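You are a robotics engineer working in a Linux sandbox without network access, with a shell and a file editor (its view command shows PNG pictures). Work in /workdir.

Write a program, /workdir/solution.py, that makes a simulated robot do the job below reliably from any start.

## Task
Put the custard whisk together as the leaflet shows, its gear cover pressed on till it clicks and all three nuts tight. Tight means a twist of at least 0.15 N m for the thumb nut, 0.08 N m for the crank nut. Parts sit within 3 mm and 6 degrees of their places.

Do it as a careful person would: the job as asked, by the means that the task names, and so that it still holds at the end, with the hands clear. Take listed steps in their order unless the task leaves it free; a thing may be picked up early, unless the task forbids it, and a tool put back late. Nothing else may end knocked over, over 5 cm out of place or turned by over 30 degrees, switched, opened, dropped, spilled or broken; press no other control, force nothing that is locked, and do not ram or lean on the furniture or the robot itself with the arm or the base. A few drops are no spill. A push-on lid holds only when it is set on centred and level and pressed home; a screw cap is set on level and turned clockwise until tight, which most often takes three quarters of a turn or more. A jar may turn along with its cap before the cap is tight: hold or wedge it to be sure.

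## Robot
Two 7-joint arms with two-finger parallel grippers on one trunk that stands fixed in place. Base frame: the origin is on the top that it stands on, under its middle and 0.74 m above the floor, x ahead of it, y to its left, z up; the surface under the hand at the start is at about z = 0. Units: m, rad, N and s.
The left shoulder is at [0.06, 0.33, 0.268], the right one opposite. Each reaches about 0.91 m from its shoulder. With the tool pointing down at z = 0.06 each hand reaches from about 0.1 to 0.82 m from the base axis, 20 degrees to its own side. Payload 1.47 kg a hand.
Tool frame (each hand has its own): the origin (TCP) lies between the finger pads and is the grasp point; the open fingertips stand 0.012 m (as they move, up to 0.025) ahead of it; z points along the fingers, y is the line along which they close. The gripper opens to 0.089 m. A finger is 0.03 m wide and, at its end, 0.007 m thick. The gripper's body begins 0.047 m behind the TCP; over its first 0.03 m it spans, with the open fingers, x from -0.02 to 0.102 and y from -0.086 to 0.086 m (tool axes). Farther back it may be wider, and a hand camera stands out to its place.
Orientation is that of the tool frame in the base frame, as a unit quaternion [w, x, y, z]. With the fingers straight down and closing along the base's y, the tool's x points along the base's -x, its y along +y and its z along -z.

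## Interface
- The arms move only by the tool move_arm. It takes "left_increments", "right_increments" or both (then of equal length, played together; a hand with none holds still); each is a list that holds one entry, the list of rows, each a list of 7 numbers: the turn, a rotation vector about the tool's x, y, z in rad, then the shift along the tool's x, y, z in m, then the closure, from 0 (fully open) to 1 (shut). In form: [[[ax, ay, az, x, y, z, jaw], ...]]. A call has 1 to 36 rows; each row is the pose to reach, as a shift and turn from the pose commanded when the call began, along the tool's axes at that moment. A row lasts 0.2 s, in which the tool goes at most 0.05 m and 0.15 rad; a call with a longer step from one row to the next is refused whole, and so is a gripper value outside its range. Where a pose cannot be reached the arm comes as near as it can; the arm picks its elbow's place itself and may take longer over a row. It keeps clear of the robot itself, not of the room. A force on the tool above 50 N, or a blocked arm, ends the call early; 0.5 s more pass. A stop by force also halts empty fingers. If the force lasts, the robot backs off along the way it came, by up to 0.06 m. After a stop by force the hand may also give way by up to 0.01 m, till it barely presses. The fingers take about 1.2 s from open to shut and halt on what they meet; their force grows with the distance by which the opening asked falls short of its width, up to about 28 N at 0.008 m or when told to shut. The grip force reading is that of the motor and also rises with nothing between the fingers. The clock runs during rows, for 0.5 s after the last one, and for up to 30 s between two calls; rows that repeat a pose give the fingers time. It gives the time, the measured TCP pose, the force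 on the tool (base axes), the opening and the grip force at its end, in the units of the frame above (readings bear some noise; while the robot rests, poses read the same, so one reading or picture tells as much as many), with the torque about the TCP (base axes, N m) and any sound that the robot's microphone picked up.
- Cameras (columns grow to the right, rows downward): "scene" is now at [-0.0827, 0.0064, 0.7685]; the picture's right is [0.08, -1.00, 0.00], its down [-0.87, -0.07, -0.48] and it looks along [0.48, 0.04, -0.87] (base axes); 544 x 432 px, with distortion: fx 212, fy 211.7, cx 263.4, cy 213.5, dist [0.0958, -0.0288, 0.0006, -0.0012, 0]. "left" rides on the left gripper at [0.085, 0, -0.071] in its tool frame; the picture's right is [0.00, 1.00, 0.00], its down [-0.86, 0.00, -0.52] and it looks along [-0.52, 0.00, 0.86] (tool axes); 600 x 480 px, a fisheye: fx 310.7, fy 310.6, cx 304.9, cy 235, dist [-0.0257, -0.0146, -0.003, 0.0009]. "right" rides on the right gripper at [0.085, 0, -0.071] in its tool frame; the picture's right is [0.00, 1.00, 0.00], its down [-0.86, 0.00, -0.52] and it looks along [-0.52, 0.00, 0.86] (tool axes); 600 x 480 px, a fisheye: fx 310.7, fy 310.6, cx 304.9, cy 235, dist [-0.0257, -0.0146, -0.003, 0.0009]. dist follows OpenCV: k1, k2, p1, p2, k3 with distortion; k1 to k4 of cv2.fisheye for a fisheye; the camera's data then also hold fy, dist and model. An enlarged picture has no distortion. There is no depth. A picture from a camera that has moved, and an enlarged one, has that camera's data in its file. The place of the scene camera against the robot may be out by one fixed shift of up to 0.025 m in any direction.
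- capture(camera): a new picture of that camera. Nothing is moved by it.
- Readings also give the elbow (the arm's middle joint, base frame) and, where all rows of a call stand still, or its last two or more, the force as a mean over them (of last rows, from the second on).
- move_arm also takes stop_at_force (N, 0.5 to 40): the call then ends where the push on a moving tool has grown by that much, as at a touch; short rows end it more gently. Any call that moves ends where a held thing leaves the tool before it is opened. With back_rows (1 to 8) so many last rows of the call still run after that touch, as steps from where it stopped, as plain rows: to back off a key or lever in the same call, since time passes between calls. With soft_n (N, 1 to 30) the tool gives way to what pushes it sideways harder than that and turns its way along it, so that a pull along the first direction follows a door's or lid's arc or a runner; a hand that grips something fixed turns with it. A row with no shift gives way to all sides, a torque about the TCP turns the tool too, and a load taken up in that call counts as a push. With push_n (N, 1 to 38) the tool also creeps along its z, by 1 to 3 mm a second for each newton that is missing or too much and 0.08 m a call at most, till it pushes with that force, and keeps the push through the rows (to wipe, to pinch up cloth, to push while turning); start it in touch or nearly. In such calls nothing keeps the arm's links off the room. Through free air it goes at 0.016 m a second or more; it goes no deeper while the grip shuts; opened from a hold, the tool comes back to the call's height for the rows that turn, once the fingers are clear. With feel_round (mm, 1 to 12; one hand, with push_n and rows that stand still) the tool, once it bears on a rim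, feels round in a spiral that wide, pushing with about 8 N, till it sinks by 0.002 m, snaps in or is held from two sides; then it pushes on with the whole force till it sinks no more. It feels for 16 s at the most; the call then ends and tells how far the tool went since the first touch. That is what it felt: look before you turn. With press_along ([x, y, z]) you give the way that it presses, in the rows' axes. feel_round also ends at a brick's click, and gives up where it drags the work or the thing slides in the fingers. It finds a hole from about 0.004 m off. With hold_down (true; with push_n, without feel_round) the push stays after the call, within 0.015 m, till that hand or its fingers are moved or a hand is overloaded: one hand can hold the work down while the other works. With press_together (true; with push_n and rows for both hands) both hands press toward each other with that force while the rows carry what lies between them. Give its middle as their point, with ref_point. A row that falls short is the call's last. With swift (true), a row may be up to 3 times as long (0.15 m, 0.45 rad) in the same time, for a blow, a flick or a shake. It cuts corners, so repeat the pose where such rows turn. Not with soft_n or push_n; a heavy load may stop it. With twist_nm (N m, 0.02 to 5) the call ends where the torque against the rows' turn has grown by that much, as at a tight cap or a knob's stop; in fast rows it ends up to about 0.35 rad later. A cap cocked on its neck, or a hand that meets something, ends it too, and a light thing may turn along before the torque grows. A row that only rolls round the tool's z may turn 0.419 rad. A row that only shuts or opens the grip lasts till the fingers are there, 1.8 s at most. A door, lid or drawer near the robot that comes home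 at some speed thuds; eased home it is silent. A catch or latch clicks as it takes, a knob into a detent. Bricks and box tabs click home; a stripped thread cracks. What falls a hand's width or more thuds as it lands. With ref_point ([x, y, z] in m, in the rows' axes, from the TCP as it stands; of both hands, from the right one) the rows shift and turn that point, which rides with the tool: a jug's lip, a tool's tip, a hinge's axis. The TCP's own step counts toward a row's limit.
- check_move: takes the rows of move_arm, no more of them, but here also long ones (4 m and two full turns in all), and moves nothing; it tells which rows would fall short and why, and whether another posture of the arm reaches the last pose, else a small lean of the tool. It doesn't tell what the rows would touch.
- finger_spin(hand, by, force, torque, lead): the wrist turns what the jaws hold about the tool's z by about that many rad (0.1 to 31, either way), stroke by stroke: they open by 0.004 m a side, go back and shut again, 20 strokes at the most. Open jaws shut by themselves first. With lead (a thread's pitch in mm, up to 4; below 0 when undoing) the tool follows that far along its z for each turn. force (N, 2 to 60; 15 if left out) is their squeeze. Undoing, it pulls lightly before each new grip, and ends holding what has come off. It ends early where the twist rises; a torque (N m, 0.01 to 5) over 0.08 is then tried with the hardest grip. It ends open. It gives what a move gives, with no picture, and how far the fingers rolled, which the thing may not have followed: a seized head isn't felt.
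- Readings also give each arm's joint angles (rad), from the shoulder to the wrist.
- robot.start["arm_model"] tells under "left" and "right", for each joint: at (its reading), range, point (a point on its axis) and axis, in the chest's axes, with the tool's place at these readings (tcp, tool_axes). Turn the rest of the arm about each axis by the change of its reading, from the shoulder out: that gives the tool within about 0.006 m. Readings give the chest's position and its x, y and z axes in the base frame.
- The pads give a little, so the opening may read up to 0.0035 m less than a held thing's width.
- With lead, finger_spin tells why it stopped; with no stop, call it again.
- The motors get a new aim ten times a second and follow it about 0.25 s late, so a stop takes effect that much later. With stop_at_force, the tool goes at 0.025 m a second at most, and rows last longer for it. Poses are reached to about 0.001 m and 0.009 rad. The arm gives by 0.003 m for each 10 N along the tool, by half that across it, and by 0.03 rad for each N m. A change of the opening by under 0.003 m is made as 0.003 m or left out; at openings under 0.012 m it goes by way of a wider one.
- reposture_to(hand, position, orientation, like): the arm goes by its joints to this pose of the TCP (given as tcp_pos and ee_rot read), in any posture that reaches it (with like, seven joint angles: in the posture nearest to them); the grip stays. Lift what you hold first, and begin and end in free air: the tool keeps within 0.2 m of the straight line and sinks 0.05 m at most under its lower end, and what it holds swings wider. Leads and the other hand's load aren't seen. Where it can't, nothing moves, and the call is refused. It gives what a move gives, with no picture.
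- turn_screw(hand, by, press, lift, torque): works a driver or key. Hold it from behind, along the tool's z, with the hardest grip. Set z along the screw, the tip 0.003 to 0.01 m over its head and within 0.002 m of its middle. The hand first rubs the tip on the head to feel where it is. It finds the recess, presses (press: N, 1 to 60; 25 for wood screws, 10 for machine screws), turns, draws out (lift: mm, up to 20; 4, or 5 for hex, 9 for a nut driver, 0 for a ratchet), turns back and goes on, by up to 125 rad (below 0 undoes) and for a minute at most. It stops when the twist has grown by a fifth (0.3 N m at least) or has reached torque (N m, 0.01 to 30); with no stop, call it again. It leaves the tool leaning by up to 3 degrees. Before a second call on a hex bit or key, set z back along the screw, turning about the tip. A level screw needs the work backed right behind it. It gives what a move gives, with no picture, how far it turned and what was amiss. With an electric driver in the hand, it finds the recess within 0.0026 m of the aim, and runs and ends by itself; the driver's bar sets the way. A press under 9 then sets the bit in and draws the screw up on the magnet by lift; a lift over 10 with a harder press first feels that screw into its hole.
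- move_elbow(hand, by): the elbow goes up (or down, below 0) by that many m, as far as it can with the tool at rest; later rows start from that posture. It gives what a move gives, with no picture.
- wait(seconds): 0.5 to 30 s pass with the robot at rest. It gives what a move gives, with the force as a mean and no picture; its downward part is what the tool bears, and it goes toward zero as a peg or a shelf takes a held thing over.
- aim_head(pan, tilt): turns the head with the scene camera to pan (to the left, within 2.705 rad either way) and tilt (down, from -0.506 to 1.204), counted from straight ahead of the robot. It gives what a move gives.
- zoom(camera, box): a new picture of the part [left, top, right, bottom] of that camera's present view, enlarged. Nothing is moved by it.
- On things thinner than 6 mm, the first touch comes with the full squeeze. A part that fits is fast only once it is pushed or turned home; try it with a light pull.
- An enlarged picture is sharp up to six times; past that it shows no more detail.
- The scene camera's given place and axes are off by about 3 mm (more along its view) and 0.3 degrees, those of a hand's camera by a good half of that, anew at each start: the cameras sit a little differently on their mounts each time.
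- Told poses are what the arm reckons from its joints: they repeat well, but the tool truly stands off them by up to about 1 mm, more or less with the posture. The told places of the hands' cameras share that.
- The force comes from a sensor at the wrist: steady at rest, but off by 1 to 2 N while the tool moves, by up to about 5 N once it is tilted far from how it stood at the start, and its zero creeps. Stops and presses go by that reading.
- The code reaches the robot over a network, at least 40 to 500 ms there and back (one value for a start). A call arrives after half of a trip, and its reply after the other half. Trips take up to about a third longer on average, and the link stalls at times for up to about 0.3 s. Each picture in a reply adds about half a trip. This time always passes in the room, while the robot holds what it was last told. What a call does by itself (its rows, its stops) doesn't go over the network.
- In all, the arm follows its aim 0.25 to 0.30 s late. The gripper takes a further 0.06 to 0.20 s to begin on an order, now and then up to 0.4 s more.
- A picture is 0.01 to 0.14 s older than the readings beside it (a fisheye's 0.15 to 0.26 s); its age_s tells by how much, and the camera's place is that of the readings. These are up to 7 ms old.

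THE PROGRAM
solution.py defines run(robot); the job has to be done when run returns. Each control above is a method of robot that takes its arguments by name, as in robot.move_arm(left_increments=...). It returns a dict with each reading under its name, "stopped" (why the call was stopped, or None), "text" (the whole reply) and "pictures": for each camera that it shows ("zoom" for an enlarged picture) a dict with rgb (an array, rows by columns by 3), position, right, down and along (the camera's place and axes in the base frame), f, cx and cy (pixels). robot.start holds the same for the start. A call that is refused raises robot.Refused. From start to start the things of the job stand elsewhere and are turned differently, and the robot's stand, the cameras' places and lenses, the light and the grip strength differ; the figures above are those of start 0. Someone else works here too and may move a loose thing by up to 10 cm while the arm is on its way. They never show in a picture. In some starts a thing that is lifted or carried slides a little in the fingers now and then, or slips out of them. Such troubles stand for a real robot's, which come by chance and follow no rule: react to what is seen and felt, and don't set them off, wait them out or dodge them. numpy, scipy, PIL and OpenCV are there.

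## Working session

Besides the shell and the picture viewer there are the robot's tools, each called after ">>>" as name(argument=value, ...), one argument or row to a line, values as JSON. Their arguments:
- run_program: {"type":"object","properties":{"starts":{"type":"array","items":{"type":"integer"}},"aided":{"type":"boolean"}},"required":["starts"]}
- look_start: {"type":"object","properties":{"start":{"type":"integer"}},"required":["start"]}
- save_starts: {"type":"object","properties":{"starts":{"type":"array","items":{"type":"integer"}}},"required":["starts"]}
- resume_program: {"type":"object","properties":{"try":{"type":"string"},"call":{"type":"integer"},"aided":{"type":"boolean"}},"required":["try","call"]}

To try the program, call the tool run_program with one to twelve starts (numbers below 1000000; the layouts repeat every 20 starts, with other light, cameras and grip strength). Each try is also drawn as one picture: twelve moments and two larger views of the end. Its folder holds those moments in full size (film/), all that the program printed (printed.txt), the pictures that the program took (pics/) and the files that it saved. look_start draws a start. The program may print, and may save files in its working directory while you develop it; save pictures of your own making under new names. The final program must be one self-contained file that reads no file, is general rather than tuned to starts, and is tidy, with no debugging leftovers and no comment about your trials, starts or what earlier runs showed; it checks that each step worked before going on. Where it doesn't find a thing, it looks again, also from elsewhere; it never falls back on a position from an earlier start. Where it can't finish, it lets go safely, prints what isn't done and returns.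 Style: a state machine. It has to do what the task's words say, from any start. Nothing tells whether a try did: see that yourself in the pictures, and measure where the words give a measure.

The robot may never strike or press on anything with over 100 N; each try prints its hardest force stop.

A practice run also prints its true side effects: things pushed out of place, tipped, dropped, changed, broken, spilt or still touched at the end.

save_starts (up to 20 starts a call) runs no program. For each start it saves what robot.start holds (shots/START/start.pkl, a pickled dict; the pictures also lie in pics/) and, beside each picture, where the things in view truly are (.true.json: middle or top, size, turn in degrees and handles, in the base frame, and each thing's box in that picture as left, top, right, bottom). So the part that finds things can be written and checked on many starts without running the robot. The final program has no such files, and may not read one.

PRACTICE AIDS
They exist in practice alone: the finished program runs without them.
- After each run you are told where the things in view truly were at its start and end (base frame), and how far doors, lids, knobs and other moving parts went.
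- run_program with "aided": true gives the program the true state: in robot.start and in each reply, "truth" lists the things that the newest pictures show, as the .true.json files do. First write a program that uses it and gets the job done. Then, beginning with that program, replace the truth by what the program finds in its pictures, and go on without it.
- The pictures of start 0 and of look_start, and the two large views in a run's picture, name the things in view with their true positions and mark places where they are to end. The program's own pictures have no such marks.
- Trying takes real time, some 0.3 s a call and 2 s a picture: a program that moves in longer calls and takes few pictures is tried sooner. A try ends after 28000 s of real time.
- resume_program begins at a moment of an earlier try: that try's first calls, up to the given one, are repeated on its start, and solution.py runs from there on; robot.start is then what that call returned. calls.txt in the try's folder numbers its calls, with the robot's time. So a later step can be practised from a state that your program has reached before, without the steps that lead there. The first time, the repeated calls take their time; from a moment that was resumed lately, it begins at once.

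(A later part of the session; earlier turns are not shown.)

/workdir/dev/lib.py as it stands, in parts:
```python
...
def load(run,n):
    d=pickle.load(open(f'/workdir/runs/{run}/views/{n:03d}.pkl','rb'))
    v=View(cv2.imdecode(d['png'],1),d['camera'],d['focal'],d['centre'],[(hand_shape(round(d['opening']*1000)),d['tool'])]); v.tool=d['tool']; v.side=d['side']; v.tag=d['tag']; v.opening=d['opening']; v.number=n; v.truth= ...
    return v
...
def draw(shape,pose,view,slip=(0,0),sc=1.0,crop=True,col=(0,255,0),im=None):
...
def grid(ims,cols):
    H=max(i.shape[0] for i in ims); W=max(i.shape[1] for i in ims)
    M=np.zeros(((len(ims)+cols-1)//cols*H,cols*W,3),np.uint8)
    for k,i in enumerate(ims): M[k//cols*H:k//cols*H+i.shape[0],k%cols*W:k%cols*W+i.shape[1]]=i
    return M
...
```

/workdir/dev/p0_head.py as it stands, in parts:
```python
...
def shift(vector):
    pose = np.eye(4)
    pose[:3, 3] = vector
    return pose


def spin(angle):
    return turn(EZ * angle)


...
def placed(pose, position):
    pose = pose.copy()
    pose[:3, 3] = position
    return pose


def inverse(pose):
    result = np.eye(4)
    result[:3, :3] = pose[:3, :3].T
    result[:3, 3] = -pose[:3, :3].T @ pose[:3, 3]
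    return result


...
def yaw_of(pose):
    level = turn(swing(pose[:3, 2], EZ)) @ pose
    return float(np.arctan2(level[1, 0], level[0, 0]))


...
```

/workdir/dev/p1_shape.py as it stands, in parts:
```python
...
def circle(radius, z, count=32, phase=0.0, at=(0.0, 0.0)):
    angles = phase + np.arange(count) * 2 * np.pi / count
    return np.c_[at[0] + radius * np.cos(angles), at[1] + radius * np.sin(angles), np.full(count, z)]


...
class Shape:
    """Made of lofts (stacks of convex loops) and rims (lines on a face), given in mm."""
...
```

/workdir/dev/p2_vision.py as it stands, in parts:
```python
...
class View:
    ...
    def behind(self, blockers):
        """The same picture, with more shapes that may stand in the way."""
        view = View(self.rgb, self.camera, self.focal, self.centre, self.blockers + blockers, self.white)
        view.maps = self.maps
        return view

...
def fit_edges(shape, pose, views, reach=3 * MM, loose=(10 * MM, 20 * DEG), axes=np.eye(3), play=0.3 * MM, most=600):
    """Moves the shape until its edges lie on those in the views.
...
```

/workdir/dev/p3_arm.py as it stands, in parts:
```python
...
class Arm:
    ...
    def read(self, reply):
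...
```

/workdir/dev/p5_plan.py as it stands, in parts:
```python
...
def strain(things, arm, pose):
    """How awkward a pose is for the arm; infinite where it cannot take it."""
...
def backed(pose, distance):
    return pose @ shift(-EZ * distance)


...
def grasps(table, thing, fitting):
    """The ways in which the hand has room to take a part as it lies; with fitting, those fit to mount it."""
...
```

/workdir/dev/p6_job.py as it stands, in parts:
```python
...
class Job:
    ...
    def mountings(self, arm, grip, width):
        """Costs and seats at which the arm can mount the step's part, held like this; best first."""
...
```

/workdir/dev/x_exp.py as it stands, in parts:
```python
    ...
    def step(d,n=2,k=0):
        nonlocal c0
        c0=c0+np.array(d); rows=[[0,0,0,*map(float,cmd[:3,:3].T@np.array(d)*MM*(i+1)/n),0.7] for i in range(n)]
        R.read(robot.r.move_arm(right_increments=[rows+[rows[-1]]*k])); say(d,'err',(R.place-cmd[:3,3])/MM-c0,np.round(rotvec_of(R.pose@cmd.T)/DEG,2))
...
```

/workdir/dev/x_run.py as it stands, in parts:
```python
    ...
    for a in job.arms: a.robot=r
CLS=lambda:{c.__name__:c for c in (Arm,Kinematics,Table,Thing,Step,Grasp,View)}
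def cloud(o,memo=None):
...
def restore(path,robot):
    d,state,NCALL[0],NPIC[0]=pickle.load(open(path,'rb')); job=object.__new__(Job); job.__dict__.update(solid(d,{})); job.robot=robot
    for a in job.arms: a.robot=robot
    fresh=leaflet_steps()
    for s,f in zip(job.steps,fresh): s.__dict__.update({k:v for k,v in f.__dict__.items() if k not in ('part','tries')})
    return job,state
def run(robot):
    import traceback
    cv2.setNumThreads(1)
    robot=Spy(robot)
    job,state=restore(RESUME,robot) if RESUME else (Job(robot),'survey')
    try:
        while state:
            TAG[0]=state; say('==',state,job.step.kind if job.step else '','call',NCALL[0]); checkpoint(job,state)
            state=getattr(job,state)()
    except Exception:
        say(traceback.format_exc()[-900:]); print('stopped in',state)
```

```bash
cd /workdir && grep -v "#" runs/009_start10/log.txt | cut -c1-120; grep stop_at runs/009_start10/log.txt | cut -c1-130
```

```text
[   9] (0.3, 0, 0) err [-0.4  0.   0.2] [ 0.1 -0.  -0. ]
[  11] (0.3, 0, 0) err [0.3 0.2 0. ] [0.1  0.01 0.  ]
[  12] (0.3, 0, 0) err [-0.1  0.2  0. ] [0.1 0.  0. ]
[  13] (0.3, 0, 0) err [-0.4  0.2  0. ] [0.1 0.  0. ]
[  15] (0.3, 0, 0) err [-0.7  0.2  0. ] [0.1 0.  0. ]
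[  16] (0.3, 0, 0) err [0.1 0.3 0.1] [0.1  0.01 0.01]
[  17] (-0.3, 0, 0) err [0.3 0.3 0.1] [0.1  0.01 0.01]
[  18] (-0.3, 0, 0) err [-0.4  0.1  0. ] [0.1 0.  0. ]
[  20] (-0.3, 0, 0) err [0.  0.1 0. ] [0.1  0.01 0.  ]
[  21] (-0.3, 0, 0) err [0.3 0.1 0. ] [0.1  0.01 0.  ]
[  22] (-0.3, 0, 0) err [0.6 0.1 0. ] [0.1  0.01 0.  ]
[  23] (-0.3, 0, 0) err [-0.1 -0.1  0. ] [ 0.1 -0.  -0. ]
[  24] (0, 0.3, 0) err [-0.1 -0.4  0. ] [ 0.1 -0.  -0. ]
[  26] (0, 0.3, 0) err [-0.2  0.3 -0.2] [0.1  0.   0.01]
[  27] (0, 0.3, 0) err [-0.2 -0.1 -0.2] [0.1  0.   0.01]
[  27] (0, 0.3, 0) err [-0.2 -0.4 -0.2] [0.1  0.   0.01]
[  28] (0, 0.3, 0) err [-0.2 -0.7 -0.2] [0.1  0.   0.01]
[  29] (0, -0.3, 0) err [-0.2 -0.4 -0.2] [0.1  0.   0.01]
[  30] (0, -0.3, 0) err [-0.2 -0.1 -0.2] [0.1  0.   0.01]
[  32] (0, -0.3, 0) err [-0.2  0.2 -0.2] [0.1  0.   0.01]
[  33] (0, -0.3, 0) err [-0.2  0.5 -0.2] [0.1  0.   0.01]
[  34] (0, -0.3, 0) err [ 0.1 -0.2  0. ] [ 0.1  0.  -0. ]
[  35] (0, 0, -5) err [ 0.  -0.2  0.4] [ 0.01  0.15 -0.  ]
[  37] (0, 0, -5) err [ 0.2  0.  -0.1] [0.03 0.11 0.  ]
[  38] (0, 0, -5) err [-0.1 -0.3  0.5] [ 0.04  0.25 -0.  ]
[  40] (0, 0, 15) err [ 0.  -0.3  0.3] [ 0.1 -0.  -0. ]
[  41] (0, 0, -5) err [ 0.3 -0.2 -0.2] [ 0.01  0.16 -0.  ]
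[  43] (5, 0, 0) err [ 0.  -0.3  0.4] [0.01 0.08 0.01]
[  45] (-5, 0, 0) err [ 0.3 -0.1  0.3] [ 0.01  0.05 -0.  ]
[  46] (0, 5, 0) err [-0.6  0.5  0.4] [-0.02  0.04  0.06]
[  47] (0, -5, 0) err [ 0.3 -0.1  0.1] [ 0.12  0.05 -0.  ]
[  49] (0, 0, -5) err [ 0.3 -0.2  0.9] [ 0.02  0.1  -0.  ]
[  52] (0, 0, 0) err [ 0.3 -0.2  1.1] [ 0.13  0.09 -0.  ]
[  54] (0, 0, -5) err [ 0.5 -0.1  0.6] [0.14 0.15 0.  ]
[  64] touch 90 0 model lowest 1.8
[  72] touch 90 25 model lowest 1.7
[  83] touch 90 50 model lowest -5.7
[ 100] touch -90 -30 model lowest 1.7
[ 112] touch -90 0 model lowest 2.3
[ 118] touch -90 50 model lowest 11.1
[ 133] touch 90 -30 model lowest 2.4
[  64] #4 R 28 {'stop_at_force': 3} dt4.5 [ 469.7 -469.6   25.2] F [ 0.  -0.1  0.5] M [0.02 0.02 0.  ] op25.6 q7 -2.18 ["stopped i
[  72] #7 R 29 {'stop_at_force': 3} dt4.7 [ 470.6 -469.8   29.3] F [0.4 0.2 0.4] M [ 0.02  0.07 -0.02] op25.6 q7 -1.48 ["stopped i
[  83] #10 R 29 {'stop_at_force': 3} dt5.8 [ 470.  -470.2   41.1] F [0.9 0.3 0.6] M [ 0.09  0.1  -0.09] op25.6 q7 -0.79 
[ 100] #14 R 28 {'stop_at_force': 3} dt4.3 [ 470.3 -469.1   29.4] F [0.5 0.4 0.4] M [ 0.02  0.07 -0.03] op25.6 q7 1.86 ["stopped i
[ 112] #17 L 28 {'stop_at_force': 3} dt4.7 [330.4 570.   25.7] F [-0.2 -0.3  0.8] M [-0.02  0.01  0.01] op25.6 q7 -1.92 ["stopped 
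[ 118] #20 L 29 {'stop_at_force': 3} dt2.3 [330.4 570.3  56.2] F [-0.1 -0.1  0.7] M [-0.1  -0.02  0.  ] op25.6 q7 -0.49 ["stopped 
[ 133] #24 L 29 {'stop_at_force': 3} dt4.3 [330.  569.6  30.2] F [-0.3 -0.1  0. ] M [ 0.   -0.02 -0.02] op25.6 q7 2.29 ["stopped i
```

```bash
cd /workdir && cat >> dev/lib.py <<'E'
def say(*a): print(*a)
TAG=['']; NCALL=[0]; NPIC=[0]
_s=open('/workdir/dev/x_run.py').read(); exec(_s[_s.index('CLS=lambda'):_s.index('def run(robot)')])
def ck(run,call):
    f=max(f for f in glob.glob(f'/workdir/runs/{run}/ck/*.pkl') if int(f[-8:-4])<=call)
    job,state=restore(f,None); job.use=lambda arm: setattr(job,'arm',arm); return job
E
cat > /tmp/t2.py <<'E'
exec(open('/workdir/dev/lib.py').read())
TIP=Shape([[circle(3.93, 85.5, 4), circle(3.93, 98, 4), circle(1.63, 102, 4)]],spacing=0.2)
ims=[]
for n,call,true in ((58,219,127),(59,219,127),(65,249,154)):
    job=ck('008_start18',call); v=load('008_start18',n); jar=job.table.jar.pose
    v=v.behind([(job.thing.shape,v.tool@job.arm.grip)])
    base=jar@shift([job.step.x*MM,0,10.5*MM]); out=[]
    for yaw in np.arange(0,90,7.5):
        P=placed(spin(yaw*DEG),base[:3,3])
        f=fit_edges(TIP,P,[v],1*MM,((0.5*MM,0.5*MM,0.5*MM),(0.1*DEG,0.1*DEG,3*DEG)),play=0.01*MM)
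        out.append((f.score,yaw_of(f.pose)/DEG%90,f))
    print(n,'true',true%90,' '.join('%.2f@%.0f'%o[:2] for o in out)); f=max(out,key=lambda o:o[0])[2]; print((f.pose-base)[:3,3]/MM)
    ims.append(draw(TIP,f.pose,v)); 
cv2.imwrite('v/a.png',grid(ims,3))
job=ck('008_start3',52); th=job.thing
G=list(grasps(job.table,th,True)); print([(round(g.pitch/DEG),round(g.cost,2)) for g in G])
for g in G:
    P=th.pose@g.pose; print(round(g.pitch/DEG),[round(strain(job.table.things,job.arms[0],backed(P,b)),2) for b in (0,0.04)],[round(c,2) for c,_ in job.mountings(job.arms[0],inverse(g.pose),g.width)][:5])
E
python3 /tmp/t2.py
```

```text
58 true 37 0.15@2 0.11@10 0.17@18 0.22@28 0.34@39 0.59@45 0.59@45 0.59@46 0.22@58 0.23@77 0.25@79 0.25@81
[-0.5  -0.56 -0.59]
59 true 37 0.17@1 0.15@10 0.20@17 0.23@27 0.62@44 0.63@44 0.64@45 0.63@45 0.63@46 0.17@67 0.21@77 0.20@79
[-0.34 -0.69 -0.42]
65 true 64 0.21@1 0.21@7 0.22@16 0.23@22 0.18@29 0.21@44 0.28@51 0.38@58 0.55@59 0.54@61 0.34@76 0.34@78
[-0.2  -0.45  0.22]
[(60, np.float64(1.09)), (70, np.float64(0.63))]
60 [inf, inf] [np.float64(2.29), np.float64(2.32), np.float64(2.42), np.float64(2.44), np.float64(2.51)]
70 [inf, inf] [np.float64(2.49), np.float64(2.62), np.float64(3.08), np.float64(3.86)]
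```

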